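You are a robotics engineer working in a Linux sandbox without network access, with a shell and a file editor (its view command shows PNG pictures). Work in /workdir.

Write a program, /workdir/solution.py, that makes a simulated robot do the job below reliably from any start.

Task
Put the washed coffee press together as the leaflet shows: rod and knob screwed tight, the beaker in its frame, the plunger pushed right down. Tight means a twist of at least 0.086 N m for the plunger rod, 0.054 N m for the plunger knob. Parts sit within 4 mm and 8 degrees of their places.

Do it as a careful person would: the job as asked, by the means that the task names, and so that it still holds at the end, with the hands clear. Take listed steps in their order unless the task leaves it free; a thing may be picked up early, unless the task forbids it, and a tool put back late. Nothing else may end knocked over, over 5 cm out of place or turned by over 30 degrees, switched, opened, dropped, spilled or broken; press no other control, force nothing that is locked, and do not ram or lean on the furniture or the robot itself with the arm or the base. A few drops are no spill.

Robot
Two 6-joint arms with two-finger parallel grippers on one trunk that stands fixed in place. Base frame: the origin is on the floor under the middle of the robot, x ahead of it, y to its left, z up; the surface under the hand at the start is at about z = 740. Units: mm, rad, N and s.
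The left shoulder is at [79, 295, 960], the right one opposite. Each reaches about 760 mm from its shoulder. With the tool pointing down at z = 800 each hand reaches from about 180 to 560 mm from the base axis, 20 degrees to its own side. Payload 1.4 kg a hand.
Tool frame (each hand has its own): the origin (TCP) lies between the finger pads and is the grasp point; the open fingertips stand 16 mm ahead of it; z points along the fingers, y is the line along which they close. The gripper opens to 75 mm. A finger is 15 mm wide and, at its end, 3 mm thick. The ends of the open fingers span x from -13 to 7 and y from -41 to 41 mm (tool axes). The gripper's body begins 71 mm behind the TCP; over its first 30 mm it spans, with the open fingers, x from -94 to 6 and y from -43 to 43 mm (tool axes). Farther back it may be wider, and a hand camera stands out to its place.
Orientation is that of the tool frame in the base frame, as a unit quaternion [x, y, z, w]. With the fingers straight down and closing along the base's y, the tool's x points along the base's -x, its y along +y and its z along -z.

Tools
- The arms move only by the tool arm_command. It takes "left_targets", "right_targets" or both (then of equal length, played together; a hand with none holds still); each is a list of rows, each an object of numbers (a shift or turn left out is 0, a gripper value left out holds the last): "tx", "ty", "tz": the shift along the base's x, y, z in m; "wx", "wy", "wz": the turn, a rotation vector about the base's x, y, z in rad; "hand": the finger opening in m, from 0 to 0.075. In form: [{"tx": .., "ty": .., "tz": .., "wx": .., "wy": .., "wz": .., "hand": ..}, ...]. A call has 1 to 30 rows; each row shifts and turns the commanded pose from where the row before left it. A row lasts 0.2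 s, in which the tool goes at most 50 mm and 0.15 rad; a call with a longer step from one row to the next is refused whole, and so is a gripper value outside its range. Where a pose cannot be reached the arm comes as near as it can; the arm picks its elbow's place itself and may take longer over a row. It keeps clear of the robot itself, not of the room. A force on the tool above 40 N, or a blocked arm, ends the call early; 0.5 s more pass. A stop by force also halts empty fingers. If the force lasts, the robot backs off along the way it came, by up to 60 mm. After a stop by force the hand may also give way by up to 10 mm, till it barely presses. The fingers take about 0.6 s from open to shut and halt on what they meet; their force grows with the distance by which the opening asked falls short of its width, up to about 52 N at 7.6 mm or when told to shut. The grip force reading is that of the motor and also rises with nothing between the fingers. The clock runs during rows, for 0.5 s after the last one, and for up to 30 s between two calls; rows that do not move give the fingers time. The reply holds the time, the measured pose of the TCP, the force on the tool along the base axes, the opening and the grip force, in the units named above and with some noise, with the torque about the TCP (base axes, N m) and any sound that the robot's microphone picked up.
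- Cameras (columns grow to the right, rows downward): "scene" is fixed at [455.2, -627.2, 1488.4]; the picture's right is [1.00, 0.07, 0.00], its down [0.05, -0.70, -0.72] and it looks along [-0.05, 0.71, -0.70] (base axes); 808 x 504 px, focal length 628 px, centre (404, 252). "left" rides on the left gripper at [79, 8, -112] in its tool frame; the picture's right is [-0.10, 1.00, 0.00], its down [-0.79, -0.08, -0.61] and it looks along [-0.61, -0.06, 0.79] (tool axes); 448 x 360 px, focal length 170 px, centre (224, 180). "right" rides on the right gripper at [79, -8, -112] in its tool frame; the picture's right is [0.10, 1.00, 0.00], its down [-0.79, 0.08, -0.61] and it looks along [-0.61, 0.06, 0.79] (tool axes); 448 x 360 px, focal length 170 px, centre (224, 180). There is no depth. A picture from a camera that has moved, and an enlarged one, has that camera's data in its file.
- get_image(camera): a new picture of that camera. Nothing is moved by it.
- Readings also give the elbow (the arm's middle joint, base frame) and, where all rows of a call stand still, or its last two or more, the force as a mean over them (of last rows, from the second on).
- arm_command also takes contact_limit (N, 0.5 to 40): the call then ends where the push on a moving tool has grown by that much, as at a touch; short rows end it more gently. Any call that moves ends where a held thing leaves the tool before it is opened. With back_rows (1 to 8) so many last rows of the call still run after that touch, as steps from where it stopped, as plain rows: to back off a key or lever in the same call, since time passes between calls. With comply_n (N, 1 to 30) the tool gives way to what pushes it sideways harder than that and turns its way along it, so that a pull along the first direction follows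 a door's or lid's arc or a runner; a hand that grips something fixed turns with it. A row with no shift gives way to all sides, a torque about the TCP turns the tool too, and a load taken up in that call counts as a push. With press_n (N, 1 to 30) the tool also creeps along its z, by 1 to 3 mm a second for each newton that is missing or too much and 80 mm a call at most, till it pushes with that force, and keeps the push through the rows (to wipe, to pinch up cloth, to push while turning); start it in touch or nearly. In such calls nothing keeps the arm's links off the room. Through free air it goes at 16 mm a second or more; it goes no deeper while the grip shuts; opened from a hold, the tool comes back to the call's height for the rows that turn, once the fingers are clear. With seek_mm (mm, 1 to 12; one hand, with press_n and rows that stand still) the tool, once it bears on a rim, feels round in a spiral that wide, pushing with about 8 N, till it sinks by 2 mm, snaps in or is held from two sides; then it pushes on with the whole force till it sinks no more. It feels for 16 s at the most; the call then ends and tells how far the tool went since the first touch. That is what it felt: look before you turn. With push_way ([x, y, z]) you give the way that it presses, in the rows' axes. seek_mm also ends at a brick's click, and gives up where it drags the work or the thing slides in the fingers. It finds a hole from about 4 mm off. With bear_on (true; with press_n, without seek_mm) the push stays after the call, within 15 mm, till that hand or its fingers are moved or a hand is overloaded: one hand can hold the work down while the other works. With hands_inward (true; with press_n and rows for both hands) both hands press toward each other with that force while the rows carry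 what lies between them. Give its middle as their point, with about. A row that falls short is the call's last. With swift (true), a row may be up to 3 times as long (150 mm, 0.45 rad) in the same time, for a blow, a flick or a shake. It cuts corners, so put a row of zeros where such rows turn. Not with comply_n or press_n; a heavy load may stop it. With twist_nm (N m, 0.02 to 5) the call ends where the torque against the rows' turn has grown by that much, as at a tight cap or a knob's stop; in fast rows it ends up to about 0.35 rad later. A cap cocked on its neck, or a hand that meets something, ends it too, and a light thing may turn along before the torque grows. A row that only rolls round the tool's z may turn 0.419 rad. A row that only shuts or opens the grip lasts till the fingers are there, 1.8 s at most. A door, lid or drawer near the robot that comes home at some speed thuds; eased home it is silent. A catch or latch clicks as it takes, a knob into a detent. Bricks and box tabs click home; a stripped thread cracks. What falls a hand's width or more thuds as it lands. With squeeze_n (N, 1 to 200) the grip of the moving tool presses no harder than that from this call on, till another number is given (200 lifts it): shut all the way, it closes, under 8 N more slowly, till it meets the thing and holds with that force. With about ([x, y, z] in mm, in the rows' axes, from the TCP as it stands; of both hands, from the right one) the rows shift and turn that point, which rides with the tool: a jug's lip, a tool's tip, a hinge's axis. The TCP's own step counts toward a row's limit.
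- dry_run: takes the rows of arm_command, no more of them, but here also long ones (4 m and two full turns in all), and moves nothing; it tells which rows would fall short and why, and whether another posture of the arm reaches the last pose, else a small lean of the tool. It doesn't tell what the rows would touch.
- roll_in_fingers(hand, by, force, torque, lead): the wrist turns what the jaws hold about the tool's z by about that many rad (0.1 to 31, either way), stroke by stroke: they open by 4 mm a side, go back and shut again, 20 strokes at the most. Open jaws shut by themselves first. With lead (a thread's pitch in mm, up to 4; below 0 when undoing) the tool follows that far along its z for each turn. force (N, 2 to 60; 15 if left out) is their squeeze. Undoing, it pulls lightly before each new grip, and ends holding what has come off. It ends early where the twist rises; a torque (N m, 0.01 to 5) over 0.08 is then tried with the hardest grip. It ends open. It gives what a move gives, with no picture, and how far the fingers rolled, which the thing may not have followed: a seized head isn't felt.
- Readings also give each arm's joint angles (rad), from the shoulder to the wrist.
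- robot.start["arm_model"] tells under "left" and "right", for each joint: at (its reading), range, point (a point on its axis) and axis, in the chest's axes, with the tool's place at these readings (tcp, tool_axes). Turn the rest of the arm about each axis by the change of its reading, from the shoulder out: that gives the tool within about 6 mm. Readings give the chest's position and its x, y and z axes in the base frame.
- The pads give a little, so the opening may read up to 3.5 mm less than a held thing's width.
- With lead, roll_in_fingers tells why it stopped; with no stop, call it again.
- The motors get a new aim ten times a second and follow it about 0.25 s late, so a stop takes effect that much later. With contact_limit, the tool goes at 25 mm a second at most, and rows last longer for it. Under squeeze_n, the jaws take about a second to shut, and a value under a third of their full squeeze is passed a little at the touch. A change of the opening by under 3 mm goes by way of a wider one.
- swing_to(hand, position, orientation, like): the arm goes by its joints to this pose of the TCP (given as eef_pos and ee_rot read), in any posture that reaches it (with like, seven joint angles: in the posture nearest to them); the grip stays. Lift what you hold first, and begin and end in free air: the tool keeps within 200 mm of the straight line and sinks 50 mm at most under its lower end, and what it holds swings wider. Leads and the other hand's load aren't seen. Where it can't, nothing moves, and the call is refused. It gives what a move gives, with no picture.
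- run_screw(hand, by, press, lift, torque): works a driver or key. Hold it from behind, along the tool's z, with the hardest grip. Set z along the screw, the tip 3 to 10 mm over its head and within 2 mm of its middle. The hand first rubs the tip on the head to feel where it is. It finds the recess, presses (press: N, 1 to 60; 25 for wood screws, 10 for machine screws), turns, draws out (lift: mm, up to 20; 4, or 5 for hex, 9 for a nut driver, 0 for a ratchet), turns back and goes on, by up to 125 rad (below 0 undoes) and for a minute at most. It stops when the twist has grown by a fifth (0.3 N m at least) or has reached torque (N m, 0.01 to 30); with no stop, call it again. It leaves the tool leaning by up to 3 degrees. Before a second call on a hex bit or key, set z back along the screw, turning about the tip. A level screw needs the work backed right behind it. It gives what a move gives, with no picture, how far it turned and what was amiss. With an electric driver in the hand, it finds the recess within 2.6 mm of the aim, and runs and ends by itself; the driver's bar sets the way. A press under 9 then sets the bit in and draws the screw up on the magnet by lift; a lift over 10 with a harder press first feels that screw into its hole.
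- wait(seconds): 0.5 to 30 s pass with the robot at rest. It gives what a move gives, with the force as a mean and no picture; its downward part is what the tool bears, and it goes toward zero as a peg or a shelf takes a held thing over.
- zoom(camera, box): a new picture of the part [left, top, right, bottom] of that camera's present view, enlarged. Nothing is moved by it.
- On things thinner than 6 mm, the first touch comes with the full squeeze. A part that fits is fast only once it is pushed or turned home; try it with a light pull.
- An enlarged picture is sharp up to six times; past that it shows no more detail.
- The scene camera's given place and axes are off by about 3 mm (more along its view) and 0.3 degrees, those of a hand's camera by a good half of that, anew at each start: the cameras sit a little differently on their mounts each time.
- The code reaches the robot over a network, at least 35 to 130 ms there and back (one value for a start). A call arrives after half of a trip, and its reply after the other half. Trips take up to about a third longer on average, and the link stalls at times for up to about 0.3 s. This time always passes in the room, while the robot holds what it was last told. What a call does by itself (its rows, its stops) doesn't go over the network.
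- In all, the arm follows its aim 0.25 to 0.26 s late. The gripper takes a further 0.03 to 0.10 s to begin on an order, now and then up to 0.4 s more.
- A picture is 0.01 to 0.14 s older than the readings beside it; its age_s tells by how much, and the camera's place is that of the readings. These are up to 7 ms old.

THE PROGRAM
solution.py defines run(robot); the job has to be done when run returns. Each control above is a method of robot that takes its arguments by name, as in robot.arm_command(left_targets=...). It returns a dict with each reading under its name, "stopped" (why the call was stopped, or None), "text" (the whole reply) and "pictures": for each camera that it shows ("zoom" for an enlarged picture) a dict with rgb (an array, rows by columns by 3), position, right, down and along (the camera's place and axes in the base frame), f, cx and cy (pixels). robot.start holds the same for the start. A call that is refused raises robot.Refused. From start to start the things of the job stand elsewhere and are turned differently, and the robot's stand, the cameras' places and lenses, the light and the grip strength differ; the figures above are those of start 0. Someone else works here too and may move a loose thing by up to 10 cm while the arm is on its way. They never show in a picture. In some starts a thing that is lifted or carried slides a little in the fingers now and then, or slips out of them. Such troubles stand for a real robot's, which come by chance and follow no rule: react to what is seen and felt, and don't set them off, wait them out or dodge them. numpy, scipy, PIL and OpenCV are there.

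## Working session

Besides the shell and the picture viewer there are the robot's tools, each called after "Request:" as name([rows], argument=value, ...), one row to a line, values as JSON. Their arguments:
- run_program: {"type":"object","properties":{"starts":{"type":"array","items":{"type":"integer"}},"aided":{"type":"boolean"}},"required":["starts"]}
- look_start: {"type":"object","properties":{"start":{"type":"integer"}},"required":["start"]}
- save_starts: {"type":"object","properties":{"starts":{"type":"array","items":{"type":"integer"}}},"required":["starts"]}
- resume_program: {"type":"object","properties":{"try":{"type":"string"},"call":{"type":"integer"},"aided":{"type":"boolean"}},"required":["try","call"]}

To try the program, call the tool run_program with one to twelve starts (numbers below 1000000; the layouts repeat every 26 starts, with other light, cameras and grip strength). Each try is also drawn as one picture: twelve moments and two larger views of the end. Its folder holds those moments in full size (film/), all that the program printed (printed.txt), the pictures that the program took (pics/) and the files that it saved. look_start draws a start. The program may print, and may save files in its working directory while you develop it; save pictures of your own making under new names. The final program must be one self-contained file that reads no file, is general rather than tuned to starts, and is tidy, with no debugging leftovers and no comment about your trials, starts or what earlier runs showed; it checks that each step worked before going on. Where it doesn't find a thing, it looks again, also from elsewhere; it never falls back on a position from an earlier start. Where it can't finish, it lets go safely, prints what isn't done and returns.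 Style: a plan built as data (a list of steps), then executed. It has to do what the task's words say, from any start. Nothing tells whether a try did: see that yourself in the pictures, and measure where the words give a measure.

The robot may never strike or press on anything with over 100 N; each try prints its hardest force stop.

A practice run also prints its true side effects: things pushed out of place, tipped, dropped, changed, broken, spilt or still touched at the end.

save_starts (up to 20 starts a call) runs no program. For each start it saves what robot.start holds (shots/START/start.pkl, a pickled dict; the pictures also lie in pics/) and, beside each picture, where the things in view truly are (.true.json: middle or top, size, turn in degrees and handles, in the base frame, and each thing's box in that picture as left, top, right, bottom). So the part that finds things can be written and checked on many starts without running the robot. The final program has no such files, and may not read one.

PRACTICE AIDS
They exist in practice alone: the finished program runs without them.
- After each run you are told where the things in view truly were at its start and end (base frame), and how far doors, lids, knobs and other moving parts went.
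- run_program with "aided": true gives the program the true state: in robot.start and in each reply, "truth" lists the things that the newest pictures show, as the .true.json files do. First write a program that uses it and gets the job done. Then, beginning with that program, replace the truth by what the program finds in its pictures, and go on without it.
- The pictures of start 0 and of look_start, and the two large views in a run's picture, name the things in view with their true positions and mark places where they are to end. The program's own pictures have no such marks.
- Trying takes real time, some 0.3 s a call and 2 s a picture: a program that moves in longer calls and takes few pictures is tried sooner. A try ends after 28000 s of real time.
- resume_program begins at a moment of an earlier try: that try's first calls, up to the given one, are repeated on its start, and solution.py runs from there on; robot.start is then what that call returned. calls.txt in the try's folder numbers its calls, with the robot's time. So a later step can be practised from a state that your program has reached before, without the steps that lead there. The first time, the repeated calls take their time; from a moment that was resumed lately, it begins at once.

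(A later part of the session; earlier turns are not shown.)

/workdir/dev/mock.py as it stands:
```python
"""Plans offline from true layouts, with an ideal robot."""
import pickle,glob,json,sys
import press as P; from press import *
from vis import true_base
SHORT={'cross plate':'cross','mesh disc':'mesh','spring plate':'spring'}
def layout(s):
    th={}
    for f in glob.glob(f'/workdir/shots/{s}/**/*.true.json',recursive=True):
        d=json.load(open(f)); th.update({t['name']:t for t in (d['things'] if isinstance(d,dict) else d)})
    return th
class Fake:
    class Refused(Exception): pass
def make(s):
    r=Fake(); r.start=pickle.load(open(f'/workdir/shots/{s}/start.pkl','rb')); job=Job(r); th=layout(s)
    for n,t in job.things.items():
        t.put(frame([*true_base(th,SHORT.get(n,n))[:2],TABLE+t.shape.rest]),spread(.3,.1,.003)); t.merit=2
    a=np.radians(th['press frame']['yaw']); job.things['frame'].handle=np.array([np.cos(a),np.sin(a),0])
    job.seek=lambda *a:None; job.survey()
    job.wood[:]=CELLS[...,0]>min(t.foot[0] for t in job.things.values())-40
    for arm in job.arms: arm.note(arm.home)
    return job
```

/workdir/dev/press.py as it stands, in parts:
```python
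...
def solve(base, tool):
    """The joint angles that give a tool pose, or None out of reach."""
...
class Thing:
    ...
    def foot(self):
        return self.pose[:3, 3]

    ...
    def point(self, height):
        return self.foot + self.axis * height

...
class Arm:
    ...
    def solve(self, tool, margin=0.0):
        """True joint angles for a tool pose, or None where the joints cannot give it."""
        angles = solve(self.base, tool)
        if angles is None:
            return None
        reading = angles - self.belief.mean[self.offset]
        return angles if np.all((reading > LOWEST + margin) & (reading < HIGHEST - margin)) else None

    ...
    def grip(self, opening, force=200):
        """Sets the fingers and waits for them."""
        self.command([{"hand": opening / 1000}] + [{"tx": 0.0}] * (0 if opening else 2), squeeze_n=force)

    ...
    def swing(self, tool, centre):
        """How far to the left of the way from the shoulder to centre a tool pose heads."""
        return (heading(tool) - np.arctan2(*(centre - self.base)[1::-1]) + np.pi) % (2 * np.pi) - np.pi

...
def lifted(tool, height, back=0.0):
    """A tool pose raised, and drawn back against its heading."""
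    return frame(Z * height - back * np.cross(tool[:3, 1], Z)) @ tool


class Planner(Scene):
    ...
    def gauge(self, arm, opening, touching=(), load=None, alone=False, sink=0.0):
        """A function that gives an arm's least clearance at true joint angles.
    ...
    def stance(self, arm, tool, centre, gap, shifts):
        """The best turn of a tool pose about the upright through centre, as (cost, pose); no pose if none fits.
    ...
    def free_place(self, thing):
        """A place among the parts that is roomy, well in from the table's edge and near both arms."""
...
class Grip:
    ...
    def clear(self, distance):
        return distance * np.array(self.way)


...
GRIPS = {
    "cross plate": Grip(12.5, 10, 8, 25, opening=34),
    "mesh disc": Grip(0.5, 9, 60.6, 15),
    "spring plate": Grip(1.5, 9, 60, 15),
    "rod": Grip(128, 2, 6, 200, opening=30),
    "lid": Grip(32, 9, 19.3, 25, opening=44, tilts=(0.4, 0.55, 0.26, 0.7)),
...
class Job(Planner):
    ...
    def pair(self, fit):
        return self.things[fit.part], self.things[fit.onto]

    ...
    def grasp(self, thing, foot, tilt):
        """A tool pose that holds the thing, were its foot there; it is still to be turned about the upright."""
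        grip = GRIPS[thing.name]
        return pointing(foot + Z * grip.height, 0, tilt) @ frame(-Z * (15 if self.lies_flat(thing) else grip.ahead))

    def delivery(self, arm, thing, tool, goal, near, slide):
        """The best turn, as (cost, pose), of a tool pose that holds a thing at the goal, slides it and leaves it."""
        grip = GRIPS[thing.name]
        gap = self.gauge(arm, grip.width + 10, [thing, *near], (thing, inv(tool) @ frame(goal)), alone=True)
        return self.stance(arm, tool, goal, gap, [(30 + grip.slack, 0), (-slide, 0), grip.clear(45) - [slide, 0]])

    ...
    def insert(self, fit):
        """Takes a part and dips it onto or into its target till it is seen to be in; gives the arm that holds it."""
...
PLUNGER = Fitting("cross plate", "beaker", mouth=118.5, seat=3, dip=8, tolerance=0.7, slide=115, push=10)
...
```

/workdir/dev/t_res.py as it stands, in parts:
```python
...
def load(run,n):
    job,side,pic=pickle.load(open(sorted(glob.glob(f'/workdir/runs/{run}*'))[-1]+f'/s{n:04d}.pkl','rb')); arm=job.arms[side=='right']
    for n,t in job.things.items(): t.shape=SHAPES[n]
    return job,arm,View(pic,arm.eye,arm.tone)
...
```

```bash
cd /workdir; cat dev/hooks.py dev/harness.py dev/dev_solution.py dev/t_res.py; cat dev/sm.sh dev/lg.sh
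```

```text
from harness import *
import harness as H
from press import *
D=[1,1,1,57,57,57]
wrap(Job,'choose_grasp',lambda r,s,t,*a:log('grasp',t.name,r[0].side,'tilt %.2f'%np.arccos(-r[1][2,2]),r[0].solve(r[1])*57.3))
wrap(Arm,'grip',lambda r,s,o,*a,**k:log('  grip',s.side[0],o,'->',s.opening))
wrap(Arm,'glide',lambda r,s,g,*a,**k:log('  glide',s.side[0],'miss',difference(g,s.tool)*D))
st={}
wrap(Arm,'nudge',lambda r,s,d:log('  nudge',(d*1e3)[2:5],((s.angles-st['q'])*1e3)),lambda s,d:st.update(q=s.angles))
wrap(Arm,'descend',lambda r,s,p,d:log('descend %.1f'%d))
wrap(Scene,'refit',lambda r,s,a,v,t:log('   refit',t.name,r,t.foot-st['p']),lambda s,a,v,t:st.update(p=t.foot))
wrap(Arm,'wiggle',lambda r,s,*d:log('wiggle'))
wrap(Planner,'travel',lambda r,s,a,g:log('  travel',a.side[0],g[:3,3],'miss',difference(g,a.tool)*D))
wrap(Job,'watch',lambda r,s,a,t,m,**k:log(' rel',a.held.point(m.entry)-t.point(m.mouth),'lean',lean_between(a.held.axis,t.axis)[:2]*57.3))
wrap(Job,'align',lambda r,s,*a:log('aligned %.1f'%r))
wrap(Job,'measure',lambda r,s,e,t,*a:log('level',t.name,r,'%.1f'%t.level,t.base.foot[:2]))
wrap(Job,'slide',lambda r,s,a,b,*k:log('slid to %.1f'%(a.held.foot-b.foot)[2],a.support))
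_st=Job.stroke
def stroke(s,a,path,p):
    r=_st(a,path,p); log('stroke %.1f twist %.2f'%(abs(path[0]-path[-1])[5],r)); return r
Job.stroke=stroke
wrap(Job,'hangs',lambda r,s,a,b,l:log('hangs',r,a.held.foot-b.foot))
wrap(Job,'relocate',None,lambda s,a,t:log('RELOCATE',t.name))
wrap(Job,'insert',lambda r,s,t,*a,**k:log('inserted'))
last=[]
def tinit(s,*a): Exception.__init__(s,*a); last[:]=[a[0],[f.name for f in traceback.extract_stack()[-12:-1] if f.name not in('g','run','attempt')]]; log('TROUBLE',*last)
Trouble.__init__=tinit
wrap(Job,'recover',None,lambda s:log('RECOVER'))
wrap(Job,'lose_beaker',None,lambda s,a:log('LOSE BEAKER',a.opening))
wrap(Job,'set_down',None,lambda s,a,p,*k:log('SET DOWN',a.held.name,p))
"""Development wrapper: logs, overlays, checkpoints."""
import sys,pickle,os,traceback,time
import numpy as np,cv2
import press as P
np.set_printoptions(precision=1,suppress=True,linewidth=200)
class Rec:
    def __init__(s,robot): s.r=robot; s.n=0; s.start=robot.start; s.Refused=robot.Refused; s.last=None; s.truth={}; s.clock=0
    def __getattr__(s,name):
        if name.startswith('__'): raise AttributeError(name)
        def f(**k):
            s.n+=1; r=getattr(s.r,name)(**k); s.last=r; s.clock=r.get('clock',s.clock)
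            if r.get('truth'): s.truth.update({t['name']:t for t in r['truth']})
            if r.get('stopped'): log('STOP',r['stopped'])
            for l in r['text'].split('\n'):
                if any(w in l for w in('sound','heard','short','thud','click','crack','slid')): log('  TEXT',l[:200])
            return r
        return f
rec=None; views=[]
def log(*a): print(f'[{rec.n if rec else 0}]',*a,file=open('log.txt','a'))
def wrap(cls,name,after=None,before=None):
    f=getattr(cls,name)
    def g(s,*a,**k):
        if before: before(s,*a,**k)
        r=f(s,*a,**k)
        if after: after(r,s,*a,**k)
        return r
    setattr(cls,name,g)
fits=[]
wrap(P.View,'fit',lambda r,s,*a:fits.append((s,r)))
def draw(view,fit,col):
    if fit is None: return
    for u,w in zip(view.project(fit.points),fit.weights): cv2.circle(view.over,tuple(np.round(u*4).astype(int).tolist()),3,col if w>.4 else (255,0,0),-1,cv2.LINE_AA,2)
def flush():
    while views:
        v=views.pop(); cv2.imwrite(f'v{v.n:04d}.jpg',v.over[...,::-1],[1,92])
def snapped(v,s,arm,box):
    flush(); v.n=rec.n; v.over=v.rgb.copy(); cv2.putText(v.over,f'{rec.n} {arm.side[0]}',(3,14),0,.5,(255,255,0)); views.append(v); cv2.imwrite(f'r{v.n:04d}.png',v.rgb[...,::-1])
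    if DUMP:
        robot=s.robot; s.robot=None
        attach(s,None)
        pickle.dump((s,arm.side,dict(rgb=v.rgb,f=v.focal,cx=v.centre[0]+.5,cy=v.centre[1]+.5)),open(f's{v.n:04d}.pkl','wb')); attach(s,robot)
wrap(P.Scene,'snap',snapped); DUMP=True
sur=[0]
wrap(P.Belief,'surprise',lambda r,*a:sur.__setitem__(0,r))
pre={}
def tracked(ok,s,arm,view,t,*a):
    f=max([f for v,f in fits if f],key=lambda f:f.quality,default=None); draw(view,f,(0,255,0) if ok else (0,160,255))
    if not ok or VERBOSE: log(f'   {arm.side[0]} {t.name[:6]}',('ok' if ok else 'NO'),f'q{f.quality:.2f} n{len(f.points)} s{sur[0]:.1f}' if f else '-',f'sd{pre["sd"]:.1f}',t.foot-pre['p'] if ok else '')
def pretrack(s,arm,view,t,*a): fits.clear(); sur[0]=-1; pre.update(p=t.foot,sd=s.doubt(arm,t)[1])
wrap(P.Scene,'track',tracked,pretrack); VERBOSE=True
def spotted(r,s,arm,view,things,roam=0):
    if things: log('   spot',arm.side[0],[(t.name[:6],*t.foot[:2].round().astype(int).tolist(),round(float(t.merit),1)) for t in r])
wrap(P.Scene,'spot',spotted)
def attach(job,robot):
    job.robot=robot
    for a in job.arms: a.robot=robot
    job.mishaps=(P.Trouble,robot.Refused,np.linalg.LinAlgError) if robot else None
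def save(job,i):
    robot=job.robot; attach(job,None); pickle.dump((job,i,rec.n),open(f'step{i}.pkl','wb')); attach(job,robot)
def run(robot,resume=None,stop=99,extra=None):
    global rec
    rec=Rec(robot); first=0
    if resume: job,first,rec.n=pickle.load(open(resume,'rb')); attach(job,rec)
    else: job=P.Job(rec)
    if isinstance(first,str): first=99
    try:
        for i,(_,step,*args) in list(enumerate(P.PLAN))[first:stop]:
            save(job,i); log('STEP',i,_,'t',rec.clock,time.strftime('%H:%M:%S')); why=job.attempt(step,args)
            if why: log('GIVE UP',why); print(f'[{rec.n}] step {i}',why); job.give_up(); flush(); return
        save(job,min(stop,len(P.PLAN))); log('END',rec.clock,time.strftime('%H:%M:%S'))
        if extra: extra(job)
    except Exception as e: log('FAIL',traceback.format_exc()); print(f'[{rec.n}]',repr(e))
    flush()
import sys; sys.path.insert(0,'/workdir/dev')
import harness as H, hooks
def run(robot): H.run(robot)
import sys,glob,pickle; sys.path.insert(0,'/workdir/dev')
from press import *
np.set_printoptions(precision=2,suppress=True,linewidth=200)
def load(run,n):
    job,side,pic=pickle.load(open(sorted(glob.glob(f'/workdir/runs/{run}*'))[-1]+f'/s{n:04d}.pkl','rb')); arm=job.arms[side=='right']
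    for n,t in job.things.items(): t.shape=SHAPES[n]
    return job,arm,View(pic,arm.eye,arm.tone)
if __name__=='__main__':
  for a in sys.argv[2:]:
    run,n=a.split(':'); job,arm,v=load(run,int(n)); t=job.things[sys.argv[1]]
    cov,ac=job.doubt(arm,t); f=v.fit(t.stack,t.pose,4*cov+np.diag(spread(.5,.5,.005)**2),3,job.cover(t))
    R=np.kron(np.eye(2),v.pose[:3,:3].T); k=np.array([1,1,1,57,57,57])
    print(a,arm.side,'q%.2f'%f.quality,'res',R@difference(f.pose,t.pose)*k,'sd fit',np.sqrt(np.diag(R@f.covariance@R.T))*k,'sd prior',np.sqrt(np.diag(R@cov@R.T))*k,'dist %.0f'%norm(t.foot-v.eye))
#!/bin/sh
# sm.sh RUN : one summary a start
for d in /workdir/runs/$1_start*; do echo "== ${d##*/} $(cat $d/printed.txt | tr '\n' ' ' | cut -c1-200)"
awk '/STEP/{st=$3} /TROUBLE|GIVE|FAIL|RELOC|TEXT|STOP/{print "  s" st, $0} ' $d/log.txt | sed -E "s/'_run_module_as_main', |'_run_code', |'<module>', //g" | cut -c1-150
awk '/STEP/{st=$3; if(st==5||st==8) printf "\n  %s:", st==5?"rod":"knob"} /stroke/{if(st==5||st==8) printf " %s/%s", lv, substr($5,2)} /level/{lv=$5} /hangs/{h=h " " $3} /wiggle/{w=w " s" st} /slid/{s=s " " $4} /level (plunger|beaker|lid|mesh|spring)/{l=l " " $(NF>7&&($3=="mesh"||$3=="spring")?6:5)} END{print "\n  hangs" h, "| wiggle" w, "| slid" s, "| levels" l}' $d/log.txt | sed 1d
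done
#!/bin/sh
# lg.sh RUN [from-call [to-call]] : the log without the routine lines
f=$(ls -d /workdir/runs/$1* | tail -1)/log.txt
awk -v a=${2:-0} -v b=${3:-99999} '{n=$1; gsub(/[][]/,"",n); if (n+0>=a && n+0<=b) print}' $f | grep -v -E "${SKIP:-^\[[0-9]+\]   +(nudge|grip|glide|travel|[lr] [a-z ]+ ok|spot)|\]  rel}" | sed -E 's/ +/ /g' | cut -c1-${W:-170}
```

```bash
cd /workdir; cat dev/sim.py; ls dev; ls shots | head -50 | tr '\n' ' '
```

```text
"""Runs the whole plan with an ideal robot and ideal sight, to test the planning."""
import sys,traceback,time; sys.path.insert(0,'/workdir/dev')
import os; os.environ['OMP_NUM_THREADS']='1'; os.environ['OPENBLAS_NUM_THREADS']='1'
from mock import *
np.set_printoptions(precision=2,suppress=True,linewidth=200)
notes=[]; cur={}
def send(s,aims,swift=False):
    s.note(s.reading_for(cur['end']) if cur.get('end') is not None else s.angles); cur['end']=None
Arm.send=send
L=Arm.leads
def leads(s,path,push=0.): cur['end']=path[-1]; cur['rows']=cur.get('rows',0)+len(path); return [s.angles]
Arm.leads=leads
Arm.anchor=lambda s:None
def trim(s,point,goal,free,tol):
    miss=(np.eye(3)-np.outer(free,free)/(free@free))@(goal-point); s.note(s.reading_for(solve(s.base,frame(miss)@s.tool)))
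Arm.trim=trim
def grip(s,o,f=200):
    if o: s.opening=o
    else:
        t=min([t for t in cur['job'].things.values() if t.known and t.name in GRIPS],key=lambda t:norm(t.point(GRIPS[t.name].height)-s.tool[:3,3])); s.opening=GRIPS[t.name].width-2
Arm.grip=grip
Scene.look=lambda s,arm,*th,**k:[True]*len(th)
Job.hangs=lambda *a:True
Scene.orient=lambda *a:None
S=Job.stroke
def stroke(s,arm,path,p):
    a=abs(path[0]-path[-1])[5]; S(arm,path,p); cur['n']=cur.get('n',0)+1; cur['ang']=a; return .1+.2*(cur['n']>4)
Job.stroke=stroke
SE=Job.measure
def measure(s,eyes,t,d): t.level=min(t.level,cur['fit'].seat); return SE(s,eyes,t,d)
Job.measure=measure
CG=Job.choose_grasp
def cg(s,t,*a):
    r=CG(s,t,*a); notes.append(f'{t.name[:2]}:{r[0].side[0]}{np.arccos(-r[1][2,2]):.2f}'); return r
Job.choose_grasp=cg
def variant(s,k):
    job=make(s)
    if k:
        rng=np.random.default_rng(1000*s+k); T=job.things
        if k%2:
            for t in T.values(): t.put(frame(t.foot*[1,-1,1]),spread(.3,.1,.003))
        shift=np.r_[rng.uniform(-20,20),rng.uniform(-30,30),0]
        for t in T.values(): t.put(frame(t.foot+shift),spread(.3,.1,.003))
        for n in rng.permutation(['cross plate','lid','knob','frame','beaker'])[:2]:
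            for _ in range(50):
                a=rng.uniform(0,7); p=T[n].foot+rng.uniform(30,90)*np.array([np.cos(a),np.sin(a),0])
                if 260<p[0]<660 and all(norm((p-o.foot)[:2])>o.shape.radius+T[n].shape.radius+45+25*('frame' in (o.name,n)) for o in T.values() if o is not T[n]): T[n].put(frame(p),spread(.3,.1,.003)); break
        for _ in range(50):
            a=rng.uniform(0,7); T['frame'].handle=np.array([np.cos(a),np.sin(a),0])
            if all(norm((T['frame'].foot+75*T['frame'].handle-o.foot)[:2])>o.shape.radius+20 for o in T.values() if o.name!='frame'): break
        job.survey()
    return job
def one(sk):
    s,k=sk; notes.clear(); cur.clear(); job=cur['job']=variant(s,k); t0=time.time(); ok=True
    try:
        for label,step,*a in PLAN[1:]:
            cur.update(n=0,fit=a[0] if a else None); step(job,*a)
            if step is Job.tighten: notes.append('sw%.1f'%cur['ang'])
            if step is Job.make_room: notes.append(str([int(norm((job.things['cross plate'].foot-a.base)[:2])) for a in job.arms]))
    except Trouble as e: notes.append(f'FAIL {step.__name__}: {e} @'+traceback.extract_tb(sys.exc_info()[2])[-2].name); ok=False; pickle.dump(job.things and {n:(t.foot,t.known) for n,t in job.things.items()},open(f'/workdir/tmp/fail{s}_{k}.pkl','wb'))
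    except Exception as e: notes.append(traceback.format_exc()[-500:]); ok=False
    return ok,f'{s}/{k} {time.time()-t0:.0f}s '+' '.join(notes)
if __name__=='__main__':
    from multiprocessing import Pool
    ks=eval(sys.argv[1]); ss=eval(sys.argv[2]) if len(sys.argv)>2 else range(13)
    res=Pool(2).map(one,[(s,k) for k in ks for s in ss],1)
    for ok,t in res:
        if not ok or len(res)<=13: print(t if len(res)<=13 else t.split()[0]+' '+t[t.find('FAIL'):])
    print(sum(r[0] for r in res),'of',len(res))
__pycache__
ba1.py
ba2.py
build.sh
data.py
dev_solution.py
ed.py
fr1.py
fr2.py
fr3.py
fr4.py
g1.py
g2.py
harness.py
hooks.py
inject.py
k1.py
kin.py
lg.sh
lib.py
look1.py
mock.py
obs1.py
pics.py
pnp1.py
press.py
sheet.py
sim.py
sm.sh
t_body.py
t_body2.py
t_body3.py
t_calib.py
t_crop.py
t_decoy.py
t_drag.py
t_edge.py
t_floor.py
t_glass.py
t_grip.py
t_grip2.py
t_grip3.py
t_hang.py
t_hough.py
t_lay.py
t_lay2.py
t_marks.py
t_plot.py
t_refit.py
t_res.py
t_scan.py
t_slid.py
t_slid2.py
t_slip.py
t_slip2.py
t_sp.py
t_spot.py
t_stuck.py
t_table.py
t_tr.py
t_track.py
vis.py
which.py
x_arms.py
x_body.py
0 1 10 11 12 2 3 4 5 6 7 8 9 
```

```bash
cd /workdir; cat > dev/t_places.py <<'E'
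import sys,glob,pickle; sys.path.insert(0,'/workdir/dev')
from press import *
rows=[]
for d in sorted(glob.glob('/workdir/runs/04[0-4]_start*')+glob.glob('/workdir/runs/03[5-9]_start*')):
    try: job,i,n=pickle.load(open(d+'/step1.pkl','rb'))
    except Exception as e: continue
    s=int(d.split('start')[1].split('_')[0])
    T=job.things
    rows.append((s%26,s,[T[k].foot[:2].round().astype(int).tolist() for k in ('beaker','frame','cross plate','rod','lid','knob','mesh disc')],[int(norm((T[k].foot-a.base)[:2])) for k in('beaker','frame') for a in job.arms]))
for r in sorted(rows): print(r)
E
python3 dev/t_places.py | sed 's/, /,/g'
```

```text
(0,130,[[650,18],[471,55],[404,-51],[408,141],[443,-196],[487,-115],[277,25]],[653,670,478,543])
(1,27,[[469,-206],[511,-71],[298,4],[592,110],[404,-61],[325,-160],[418,91]],[650,419,583,505])
(1,53,[[470,-202],[511,-68],[298,6],[591,114],[404,-58],[326,-158],[417,93]],[648,421,581,507])
(1,79,[[470,-203],[511,-69],[298,5],[591,113],[404,-59],[325,-159],[417,93]],[648,420,582,506])
(1,105,[[470,-204],[511,-69],[298,5],[591,112],[404,-60],[326,-159],[418,92]],[649,420,582,506])
(1,131,[[470,-204],[511,-69],[298,5],[591,112],[404,-60],[326,-159],[417,92]],[649,421,582,506])
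(2,54,[[459,-307],[526,-173],[304,-163],[508,29],[328,-346],[378,-111],[339,-17]],[725,398,664,482])
(2,132,[[461,-303],[528,-169],[306,-160],[508,34],[331,-343],[379,-107],[339,-14]],[724,401,662,485])
(3,133,[[571,-122],[491,50],[360,13],[583,222],[291,-97],[442,-179],[408,219]],[662,540,498,555])
(4,30,[[491,-134],[491,8],[364,-15],[490,142],[350,-138],[399,-225],[315,140]],[611,461,520,529])
(4,56,[[491,-134],[491,9],[364,-15],[489,143],[350,-138],[400,-225],[314,140]],[611,461,519,530])
(4,82,[[492,-135],[492,9],[365,-15],[491,142],[351,-138],[400,-225],[316,140]],[612,462,521,530])
(4,134,[[490,-131],[489,12],[362,-12],[487,145],[349,-136],[399,-223],[312,142]],[609,462,516,530])
(5,83,[[432,-282],[512,-93],[383,-121],[526,92],[556,-259],[288,-231],[352,112]],[690,373,598,497])
(5,109,[[433,-278],[512,-89],[383,-118],[525,95],[558,-254],[289,-228],[351,115]],[687,373,596,498])
(5,109,[[433,-278],[512,-89],[383,-118],[526,95],[558,-255],[289,-228],[352,115]],[688,373,596,499])
(5,135,[[437,-278],[515,-89],[386,-118],[528,96],[562,-254],[292,-229],[353,115]],[690,377,598,501])
(6,110,[[482,-317],[479,-104],[382,-91],[515,73],[338,-232],[333,-325],[341,60]],[747,422,581,462])
(6,136,[[482,-318],[478,-104],[381,-93],[513,73],[338,-235],[334,-328],[338,59]],[748,422,581,461])
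(7,59,[[487,-179],[548,-33],[533,61],[575,245],[340,-18],[328,-106],[410,188]],[641,444,590,556])
(7,111,[[486,-177],[547,-31],[531,62],[572,247],[338,-17],[327,-105],[407,190]],[639,443,588,555])
(7,137,[[485,-180],[547,-34],[531,59],[573,243],[338,-19],[327,-107],[408,187]],[641,441,590,554])
(8,86,[[477,-193],[617,-89],[431,26],[603,236],[587,38],[489,-50],[437,180]],[645,430,680,595])
(8,138,[[476,-193],[617,-89],[430,27],[603,237],[587,38],[488,-49],[437,181]],[644,429,679,595])
(9,61,[[316,-266],[478,-258],[499,-59],[528,75],[383,-80],[417,-362],[356,44]],[621,258,697,420])
(9,113,[[317,-266],[480,-257],[500,-58],[529,76],[384,-80],[418,-361],[357,44]],[621,259,697,421])
(9,139,[[317,-265],[480,-257],[500,-58],[529,76],[384,-80],[418,-361],[357,45]],[621,259,697,421])
(10,140,[[542,-145],[538,-16],[558,247],[602,104],[428,-80],[386,-178],[428,118]],[655,505,573,555])
(11,115,[[523,-215],[547,-65],[407,50],[494,162],[367,-49],[421,-156],[327,216]],[692,471,608,540])
(11,115,[[524,-215],[547,-65],[407,50],[495,162],[368,-49],[422,-156],[328,215]],[692,471,609,540])
(11,141,[[522,-217],[546,-69],[407,47],[495,159],[367,-51],[420,-159],[329,213]],[692,469,609,538])
(12,90,[[608,-83],[535,120],[439,3],[564,259],[364,109],[327,-134],[389,271]],[669,589,507,633])
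(12,116,[[603,-87],[531,116],[434,0],[561,255],[360,106],[323,-137],[386,268]],[666,583,505,628])
(12,142,[[603,-83],[531,119],[434,3],[560,258],[360,109],[323,-134],[386,270]],[665,584,504,630])
```

```bash
cd /workdir; python3 -c "
import json,glob
f=glob.glob('shots/0/*scene*.true.json')+glob.glob('shots/0/pics/*scene*.true.json');print(f)
for t in json.load(open(f[0])): print(t)
" | cut -c1-200; cat dev/mock.py; grep -n "STEP 9" runs/044_start130/log.txt; awk '/STEP 9/{p=1} p' runs/044_start130/log.txt | grep -v -E "nudge|spot| ok " | cut -c1-170 | head -70
```

```text
['shots/0/pics/000_scene.true.json']
time_s
things
"""Plans offline from true layouts, with an ideal robot."""
import pickle,glob,json,sys
import press as P; from press import *
from vis import true_base
SHORT={'cross plate':'cross','mesh disc':'mesh','spring plate':'spring'}
def layout(s):
    th={}
    for f in glob.glob(f'/workdir/shots/{s}/**/*.true.json',recursive=True):
        d=json.load(open(f)); th.update({t['name']:t for t in (d['things'] if isinstance(d,dict) else d)})
    return th
class Fake:
    class Refused(Exception): pass
def make(s):
    r=Fake(); r.start=pickle.load(open(f'/workdir/shots/{s}/start.pkl','rb')); job=Job(r); th=layout(s)
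    for n,t in job.things.items():
        t.put(frame([*true_base(th,SHORT.get(n,n))[:2],TABLE+t.shape.rest]),spread(.3,.1,.003)); t.merit=2
    a=np.radians(th['press frame']['yaw']); job.things['frame'].handle=np.array([np.cos(a),np.sin(a),0])
    job.seek=lambda *a:None; job.survey()
    job.wood[:]=CELLS[...,0]>min(t.foot[0] for t in job.things.values())-40
    for arm in job.arms: arm.note(arm.home)
    return job
615:[450] STEP 9 push the plunger right down in the beaker t 846.9 05:48:59
[450] STEP 9 push the plunger right down in the beaker t 846.9 05:48:59
[450] grasp plunger right tilt 1.10 [ 34.9  -6.3 152.8 -28.9 -11.8  -6.1]
[452]   travel r [343.4 -65.9 957.8] miss [ 0.9 -0.4 -0.7  0.6  0.4 -0.2]
[453]   grip r 52 -> 52.4
[455]   glide r miss [-0.5  1.   1.1  0.3  0.1  0. ]
[457]   glide r miss [-1.   1.4 -0.8  0.3  0.1  0. ]
[461]   grip r 0 -> 25.0
[462]   glide r miss [-0.8  0.4 -1.5 -0.3  0.6  0.1]
[465]   travel r [ 639.9   12.1 1051.1] miss [-3.9  3.  -1.8 -0.1  0.5  0.3]
[466]    r beaker NO - sd2.8 
[468]   travel l [ 581.5  109.8 1009.1] miss [ 0.1 -2.1  2.9 -0.2 -0.4 -0.5]
[470]    l plunge NO q0.28 n255 s-1.0 sd2.6 
[470]    refit plunger False [0. 0. 0.]
[471]    r beaker NO - sd2.8 
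[471]  rel [ 9.2 -1.  32.9] lean [-1.4  2.8]
[472]   glide r miss [-2.1  2.3  1.3  0.1  0.2  0.2]
[473]    l plunge NO q0.33 n262 s5.1 sd2.6 
[473]    refit plunger False [0. 0. 0.]
[474]    r beaker NO - sd2.8 
[474]  rel [ 3.6 -2.   7.9] lean [-0.2  0.6]
[481]    l plunge NO q0.28 n253 s-1.0 sd2.6 
[481]    refit plunger False [0. 0. 0.]
[482]    r beaker NO - sd2.8 
[482]  rel [ 3.6  2.2 29.1] lean [-1.6  1.8]
[482] TROUBLE the right arm cannot reach its goal ['sink_plunger', 'insert', '<lambda>', 'dip', 'align', 'glide']
[482] RECOVER
[484]   grip l 41.3 -> 41.6
[485] TROUBLE the right arm cannot reach its goal ['_run_module_as_main', '_run_code', '<module>', 'recover', 'get_clear', 'glide']
[489]   travel l [ 310.  140. 1010.] miss [-0.7 -0.3 -0.2 -0.1 -0.2  0.1]
[493]   travel l [ 340.  200. 1010.] miss [ 1.3  1.1 -2.7  0.  -0.  -0.1]
[495]    l frame NO - sd0.2 
[497]   travel l [ 480.  130. 1080.] miss [-0.2 -0.3  0.4 -0.1 -0.2 -0. ]
[499]    l frame NO - sd0.4 
[500] TROUBLE no way to bring the plunger to its place ['_run_module_as_main', '_run_code', '<module>', 'sink_plunger', 'insert', 'present', 'carry']
[500] RECOVER
[502]   grip l 59.6 -> 59.7
[504]   glide r miss [ 0.6  0.1  2.6  0.  -0.3  0. ]
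[505]   glide r miss [ 0.3 -0.1  0.9 -0.  -0.1 -0. ]
[506]   glide r miss [ 0.8 -0.   2.4 -0.  -0.2 -0. ]
[509]   travel l [ 310.  140. 1010.] miss [ 0.7  0.4 -0.5  0.1  0.  -0. ]
[513]   travel l [ 340.  200. 1010.] miss [ 0.5  0.4 -1.1  0.   0.1  0.2]
[515]    l frame NO - sd0.2 
[517]   travel l [ 480.  130. 1080.] miss [ 0.7  1.1 -0.3 -0.  -0.1  0.4]
[519]    l frame NO - sd0.4 
[520] TROUBLE no way to bring the plunger to its place ['_run_module_as_main', '_run_code', '<module>', 'sink_plunger', 'insert', 'present', 'carry']
[520] RECOVER
[522]   grip l 75.0 -> 74.5
[524]   glide r miss [ 0.8 -0.7  2.6  0.1 -0.4 -0.1]
[525]   glide r miss [-0.  -0.   0.4  0.  -0.1 -0. ]
[526]   glide r miss [-0.4  1.   1.8 -0.1 -0.1  0.1]
[529]   travel l [ 310.  140. 1010.] miss [ 1.1 -0.5  0.5 -0.2  0.  -0.1]
[533]   travel l [ 340.  200. 1010.] miss [-0.1  1.9 -0.3 -0.1 -0.   0.4]
[535]    l frame NO - sd0.2 
[537]   travel l [ 480.  130. 1080.] miss [ 0.   1.7 -0.6  0.  -0.2  0.3]
[539]    l frame NO - sd0.4 
[540] TROUBLE no way to bring the plunger to its place ['_run_module_as_main', '_run_code', '<module>', 'sink_plunger', 'insert', 'present', 'carry']
[540] RECOVER
[542]   grip l 75.0 -> 74.5
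[544]   glide r miss [ 0.5  0.2  2.1 -0.  -0.3 -0. ]
[545]   glide r miss [ 0.5  0.1  2.   0.  -0.2  0. ]
[546]   glide r miss [-0.3  0.2  2.  -0.  -0.1  0. ]
[549]   travel l [ 310.  140. 1010.] miss [ 0.9  0.1  1.8  0.1 -0.   0.3]
[553]   travel l [ 340.  200. 1010.] miss [ 2.4  0.1 -0.3 -0.3 -0.1  0.1]
[555]    l frame NO - sd0.2 
[557]   travel l [ 480.  130. 1080.] miss [ 0.4 -0.4 -1.7  0.   0.4 -0. ]
[559]    l frame NO - sd0.4 
[560] TROUBLE no way to bring the plunger to its place ['_run_module_as_main', '_run_code', '<module>', 'sink_plunger', 'insert', 'present', 'carry']
[560] RECOVER
[562]   grip l 75.0 -> 74.5
[564]   glide r miss [ 0.2  0.4  1.8  0.  -0.3  0.1]
```

```bash
cd /workdir/dev; python3 - <<'E'
from mock import *
np.set_printoptions(precision=0,suppress=True,linewidth=200)
for s in range(13):
    job=make(s); T=job.things
    print(s,[T[k].foot[:2] for k in('beaker','frame','cross plate')],[int(norm((T[k].foot-a.base)[:2])) for k in('beaker','frame') for a in job.arms], job.free_place(T['beaker']), job.free_place(T['cross plate']))
E
time python3 sim.py '[0]'
```

```text
0 [array([654.,  23.]), array([477.,  58.]), array([410., -49.])] [655, 676, 481, 549] [322. -84. 740.] [378. -36. 740.]
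1 [array([ 475., -203.]), array([515., -69.]), array([303.,   5.])] [651, 426, 585, 510] [330. -68. 740.] [338.   4. 740.]
2 [array([ 460., -315.]), array([ 530., -184.]), array([ 309., -169.])] [733, 400, 674, 484] [ 442. -108.  740.] [ 330. -132.  740.]
3 [array([ 564., -132.]), array([487.,  42.]), array([355.,   7.])] [664, 531, 499, 547] [314.  76. 740.] [355.   7. 740.]
4 [array([ 491., -142.]), array([494.,   1.]), array([367., -20.])] [617, 459, 527, 528] [402. -84. 740.] [367. -20. 740.]
5 [array([ 425., -286.]), array([508., -99.]), array([ 378., -125.])] [690, 365, 600, 490] [322. -52. 740.] [322. -52. 740.]
6 [array([ 492., -310.]), array([484., -97.]), array([387., -87.])] [747, 432, 580, 470] [442. -28. 740.] [378. -36. 740.]
7 [array([ 486., -180.]), array([548., -34.]), array([533.,  59.])] [641, 442, 591, 555] [362.  60. 740.] [362.  60. 740.]
8 [array([ 479., -200.]), array([622., -98.]), array([437.,  20.])] [652, 430, 688, 597] [514.   4. 740.] [458.   4. 740.]
9 [array([ 309., -273.]), array([ 472., -269.]), array([497., -71.])] [624, 250, 702, 412] [306. -60. 740.] [458. -52. 740.]
10 [array([ 538., -144.]), array([535., -16.]), array([556., 246.])] [652, 502, 570, 553] [410.   4. 740.] [410.   4. 740.]
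11 [array([ 521., -210.]), array([543., -62.]), array([402.,  51.])] [687, 469, 603, 538] [338.  84. 740.] [354.  44. 740.]
12 [array([612., -94.]), array([543., 110.]), array([445.,  -4.])] [678, 589, 518, 633] [362.  12. 740.] [370. -12. 740.]
0/0 11s cr:l0.26 [462, 413] me:r0.26 sp:r0.40 ro:l0.26 sw3.0 li:r0.55 kn:r0.26 sw3.0 pl:r1.25 be:r1.22
1/0 17s cr:r0.26 [405, 411] me:l0.26 sp:l0.40 ro:l0.55 sw3.0 li:r0.55 kn:r0.26 sw3.0 pl:r0.55 be:r1.22
2/0 17s cr:r0.26 [509, 318] me:r0.26 sp:r0.40 ro:l0.55 sw3.0 li:r0.55 kn:r0.26 sw3.0 pl:r0.55 be:r1.18
3/0 15s [415, 425] me:l0.26 sp:l0.55 ro:l0.40 sw3.0 li:l0.55 kn:r0.26 sw3.0 pl:r0.70 be:r1.18
4/0 14s [443, 415] me:l0.26 sp:l0.55 ro:l0.26 sw3.0 li:l0.55 kn:r0.26 sw3.0 pl:r0.55 be:r1.22
5/0 16s cr:r0.26 [438, 360] me:l0.26 sp:l0.40 ro:l0.40 sw3.0 li:r0.55 kn:r0.26 sw3.0 pl:r0.55 be:l1.22
6/0 15s cr:r0.26 [462, 413] me:l0.26 sp:l0.55 ro:l0.40 sw3.0 li:r0.55 kn:r0.26 sw3.0 pl:r0.55 be:l1.22
7/0 16s cr:l0.55 [385, 469] me:l0.26 sp:l0.40 ro:l0.40 sw3.0 li:r0.55 kn:l0.26 sw3.0 pl:r0.55 be:r1.18
8/0 12s cr:l0.26 [496, 500] me:l0.26 sp:l0.40 ro:l0.55 sw3.0 li:l0.70 kn:l0.40 sw2.7 pl:r0.55 be:l1.18
9/0 17s cr:r0.26 [531, 469] me:r0.26 sp:r0.40 ro:l0.55 sw3.0 li:r0.55 kn:r0.26 sw3.0 pl:r0.55 be:l1.18
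10/0 12s cr:l0.26 [458, 463] me:l0.26 sp:l0.40 ro:l0.70 sw3.0 li:r0.55 kn:r0.26 sw3.0 pl:r0.70 be:r1.22
11/0 12s cr:r0.26 [389, 452] me:l0.26 sp:l0.40 ro:l0.26 sw3.0 li:r0.55 kn:r0.26 sw3.0 pl:r0.55 be:l1.18
12/0 14s cr:l0.26 [439, 423] me:l0.26 sp:l0.40 ro:l0.40 sw3.0 li:l0.55 kn:r0.26 sw3.0 pl:r0.90 be:r1.18
13 of 13
real	1m36.371s
user	3m5.184s
sys	0m0.261s
```

View /workdir/start0/pics/000_scene.png

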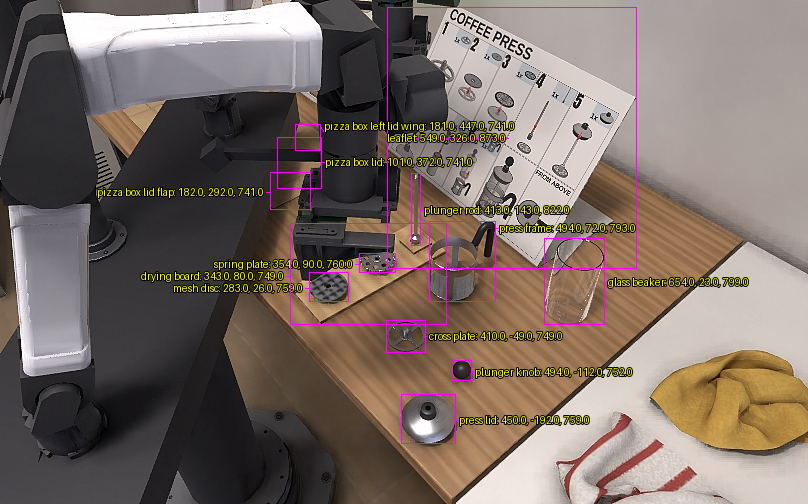

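```bash
cd /workdir/dev; cat > t_deliv.py <<'E'
import sys,pickle; sys.path.insert(0,'/workdir/dev')
from press import *
np.set_printoptions(precision=2,suppress=True,linewidth=200)
job,i,n=pickle.load(open(f'/workdir/runs/{sys.argv[1]}/step9.pkl','rb'))
fit=PLUNGER; thing,target=job.pair(fit); thing.name='plunger'; goal=target.point(fit.mouth-fit.entry); grip=GRIPS['plunger']
print(thing.foot,goal)
for arm in job.arms:
  for rank,tilt in enumerate(grip.tilts):
    gap=job.gauge(arm,grip.opening,[thing],alone=True)
    c,p=job.stance(arm,job.grasp(thing,thing.foot,tilt),thing.foot,gap,[(30,0),grip.clear(55)])
    c2,p2=job.delivery(arm,thing,job.grasp(thing,goal,tilt),goal,[target],fit.slide)
    print(arm.side,tilt,'%.2f'%c,p is not None and arm.solve(p),'%.2f'%c2,p2 is not None and (round(arm.swing(p2,goal),2),arm.solve(lifted(p2,30))),'total %.2f'%(c+c2+.3*rank))
E
python3 t_deliv.py 044_start130; python3 t_deliv.py 044_start142
```

```text
[346.4  -62.53 739.99] [644.65  14.64 858.46]
left 0.55 0.23 [-0.9   0.42  1.66  0.51  0.    0.  ] inf False total inf
left 0.7 0.24 [-0.9   0.32  1.87  0.25  0.    0.  ] inf False total inf
left 0.4 0.23 [-0.9   0.55  1.43  0.76  0.   -0.  ] inf False total inf
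left 0.9 0.24 [-0.9   0.23  2.12 -0.11  0.    0.  ] inf False total inf
left 1.1 0.24 [-0.9   0.21  2.33 -0.5   0.    0.  ] 0.71 (np.float64(0.15), array([-0.49,  0.79,  0.8 ,  0.45, -0.17, -0.09])) total 2.15
left 1.25 0.25 [-0.9   0.25  2.45 -0.81  0.    0.  ] 0.67 (np.float64(0.3), array([-0.54,  0.69,  1.09,  0.13, -0.37, -0.13])) total 2.42
right 0.55 0.23 [0.69 0.1  2.08 0.41 0.   0.  ] inf False total inf
right 0.7 0.24 [0.69 0.   2.25 0.19 0.   0.  ] inf False total inf
right 0.4 0.23 [0.69 0.22 1.9  0.63 0.   0.  ] inf False total inf
right 0.9 0.26 [ 0.69 -0.09  2.47 -0.14  0.    0.  ] inf False total inf
right 1.1 0.34 [ 0.61 -0.11  2.67 -0.5  -0.21 -0.11] 0.56 (np.float64(0.0), array([ 0.49,  0.88,  0.65,  0.52,  0.  , -0.  ])) total 2.09
right 1.25 0.51 [ 0.59 -0.05  2.8  -0.85 -0.24 -0.08] 0.17 (np.float64(0.0), array([0.49, 0.72, 1.06, 0.11, 0.  , 0.  ])) total 2.18
[338.79 -39.53 740.  ] [604.22 -81.88 858.51]
left 0.55 0.23 [-0.88  0.34  1.78  0.47 -0.   -0.  ] inf False total inf
left 0.7 0.24 [-0.88  0.24  1.98  0.22 -0.    0.  ] inf False total inf
left 0.4 0.23 [-0.88  0.46  1.56  0.72  0.    0.  ] inf False total inf
left 0.9 0.24 [-0.88  0.15  2.21 -0.13 -0.   -0.  ] inf False total inf
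left 1.1 0.24 [-0.88  0.13  2.42 -0.51 -0.   -0.  ] 0.59 (np.float64(0.0), array([-0.61,  0.89,  0.63,  0.52, -0.  , -0.  ])) total 2.03
left 1.25 0.28 [-0.81  0.19  2.54 -0.82  0.21  0.07] 0.16 (np.float64(0.0), array([-0.61,  0.72,  1.05,  0.12,  0.  ,  0.  ])) total 1.95
right 0.55 0.23 [ 0.75  0.13  2.04  0.42  0.   -0.  ] inf False total inf
right 0.7 0.24 [ 0.75  0.03  2.22  0.19 -0.   -0.  ] inf False total inf
right 0.4 0.23 [ 0.75  0.25  1.85  0.64 -0.   -0.  ] inf False total inf
right 0.9 0.27 [ 0.75 -0.06  2.44 -0.14 -0.   -0.  ] 0.20 (np.float64(0.0), array([ 0.38,  0.64,  0.92,  0.69, -0.  , -0.  ])) total 1.37
right 1.1 0.33 [ 0.67 -0.07  2.63 -0.51 -0.2  -0.11] 0.14 (np.float64(0.0), array([ 0.38,  0.45,  1.35,  0.24, -0.  , -0.  ])) total 1.67
right 1.25 0.48 [ 0.66 -0.01  2.76 -0.85 -0.23 -0.08] 0.16 (np.float64(0.0), array([ 0.38,  0.38,  1.58, -0.07, -0.  , -0.  ])) total 2.14
```

```bash
cd /workdir; grep -l -E "STOP.*(left|out of|slip|held)|out of the hand" runs/0[34]*_start*/log.txt | while read f; do echo "== $f"; grep -n -B4 -m1 -E "STOP.*(left|out of|slip|held)|out of the hand" $f | cut -c1-190; done | head -90; cat dev/t_grip3.py
```

```text
== runs/030_start4/log.txt
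39-[39]   nudge [-0.  -2.1  7.3] [ 3.3 -0.3 -0.5 -0.2  3.4  1.9]
40-[40]   nudge [-0.  -0.8 10. ] [ 2.2 -0.1  0.   0.1 11.9  0. ]
41-[41]   grip l 0 -> 58.0
42-[42]   glide l miss [ 0.9  0.2  1.  -0.1 -0.5  0.1]
43:[43] STOP stopped in row 19 (left hand): the held thing left the tool; the commanded pose is now the measured one
== runs/031_start7/log.txt
53-[58]    l mesh d ok q0.73 n110 s0.2 sd1.5 [-0.1  0.1  0. ]
54-[59]   glide l miss [ 0.5 -0.3  0.2 -0.  -0.   0.1]
55-[60] down [ 2.  -1.2 -0.4] 7.2
56-[62]   grip l 0 -> 57.1
57:[63] STOP stopped in row 4 (left hand): the held thing left the tool; the commanded pose is now the measured one
== runs/033_start2/log.txt
838-[582]   grip r 62.7 -> 62.7
839-[583]   glide r miss [-0.4 -0.4 -0.7  0.  -0.2 -0.1]
840-[584]   glide r miss [-0.9 -0.4 -0.2 -0.   0.2 -0.1]
841-[585]   glide r miss [-1.4 -0.5 -0.2  0.  -0.2 -0.1]
842:[586] STOP stopped in row 4 (left hand): the arm was blocked; the commanded pose is now the measured one
== runs/035_start61/log.txt
233-[110]    l spring ok q0.57 n334 s0.8 sd1.6 [ 0.1 -0.1 -0. ]
234-[111]   glide l miss [-0.7 -1.2 -0.2 -0.1  0.2  0.1]
235-[112]   nudge [0.  0.2 8.3] [-0.  -0.3 -0.1  0.   9.   0. ]
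236-[113]   grip l 0 -> 56.6
237:[114] STOP stopped in row 10 (left hand): the held thing left the tool; the commanded pose is now the measured one
== runs/042_start109/log.txt
1248-[815]    refit beaker False [0. 0. 0.]
1249-[816]    l frame NO - sd2.0 
1250-[816]    spot l []
1251-[816]    l beaker NO q0.19 n97 s-1.0 sd2.1 
1252:[816] TROUBLE the beaker is out of the hand ['<lambda>', 'dip', 'align', 'watch', 'check_hold']
== runs/043_start116/log.txt
791-[559]    refit beaker False [0. 0. 0.]
792-[560]    r frame NO - sd2.6 
793-[560]    spot r []
794-[560]    r beaker NO q0.20 n95 s-1.0 sd2.1 
795:[560] TROUBLE the beaker is out of the hand ['seat_beaker', 'stack', 'insert', '<lambda>', 'dip', 'align', 'watch', 'check_hold']
== runs/044_start132/log.txt
700-[494]   nudge [-0.  -1.5  5.6] [ 2.6 -0.1 -0.2 -0.1  5.3 -0.1]
701-[495]   nudge [-0.  -0.7 11.4] [ 1.5 -0.1 -0.  -0.   8.9  0. ]
702-[496]   nudge [-0.  -0.5  9. ] [ 0.5 -0.3  0.9 -1.1  9.9  0. ]
703-[497]   grip l 0 -> 65.5
704:[498] STOP stopped in row 10 (left hand): the arm was blocked; the commanded pose is now the measured one
== runs/044_start136/log.txt
644-[484]    refit beaker False [0. 0. 0.]
645-[485]    l frame NO - sd2.3 
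646-[485]    spot l []
647-[485]    l beaker NO q0.25 n91 s-1.0 sd2.2 
648:[485] TROUBLE the beaker is out of the hand ['seat_beaker', 'stack', 'insert', '<lambda>', 'dip', 'align', 'watch', 'check_hold']
== runs/044_start139/log.txt
222-[104]   glide l miss [-0.6 -1.3  0.3 -0.2 -0.2 -0.2]
223-[105]   nudge [-0.  -1.5  7.8] [ 1.1 -0.2 -0.5 -2.3  8.3 -0.1]
224-[106]   grip l 0 -> 56.4
225-[107]   glide l miss [-1.6  1.  -0.2  0.1 -0.  -0.1]
226:[108] STOP stopped in row 17 (left hand): the held thing left the tool; the commanded pose is now the measured one
import sys,re,os; sys.path.insert(0,'/workdir/dev')
from t_res import *
print('run: slide down (mm) / turn about y (deg) for mesh spring rod lid knob plunger beaker')
for d in sorted(glob.glob('/workdir/runs/0[34]*'),key=lambda d:int(d.split('start')[1])):
    if not os.path.exists(d+'/log.txt') or int(d.split('/')[-1][:3])<35: continue
    L=open(d+'/log.txt').read().split('\n'); out=[]; tilt=None; todo=False
    for l in L:
        if '] grasp ' in l: tilt=float(l.split('tilt ')[1].split()[0]); todo=True
        if todo and 'aligned' in l:
            n=int(l[1:l.index(']')]); todo=False
            try: job,arm,v=load(os.path.basename(d),n)
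            except Exception as e: continue
            a=[a for a in job.arms if a.held][0]; t=a.held; g=GRIPS[t.name]
            c=apply(t.local,Z*g.height)-Z*g.ahead
            out.append(f'{t.name[:2]} {-c@t.local[:3,2]:4.1f}/{np.degrees(np.arccos(-t.local[2,2])-tilt):+2.0f}')
    print(os.path.basename(d).replace('_start','_'),' '.join(out))
```

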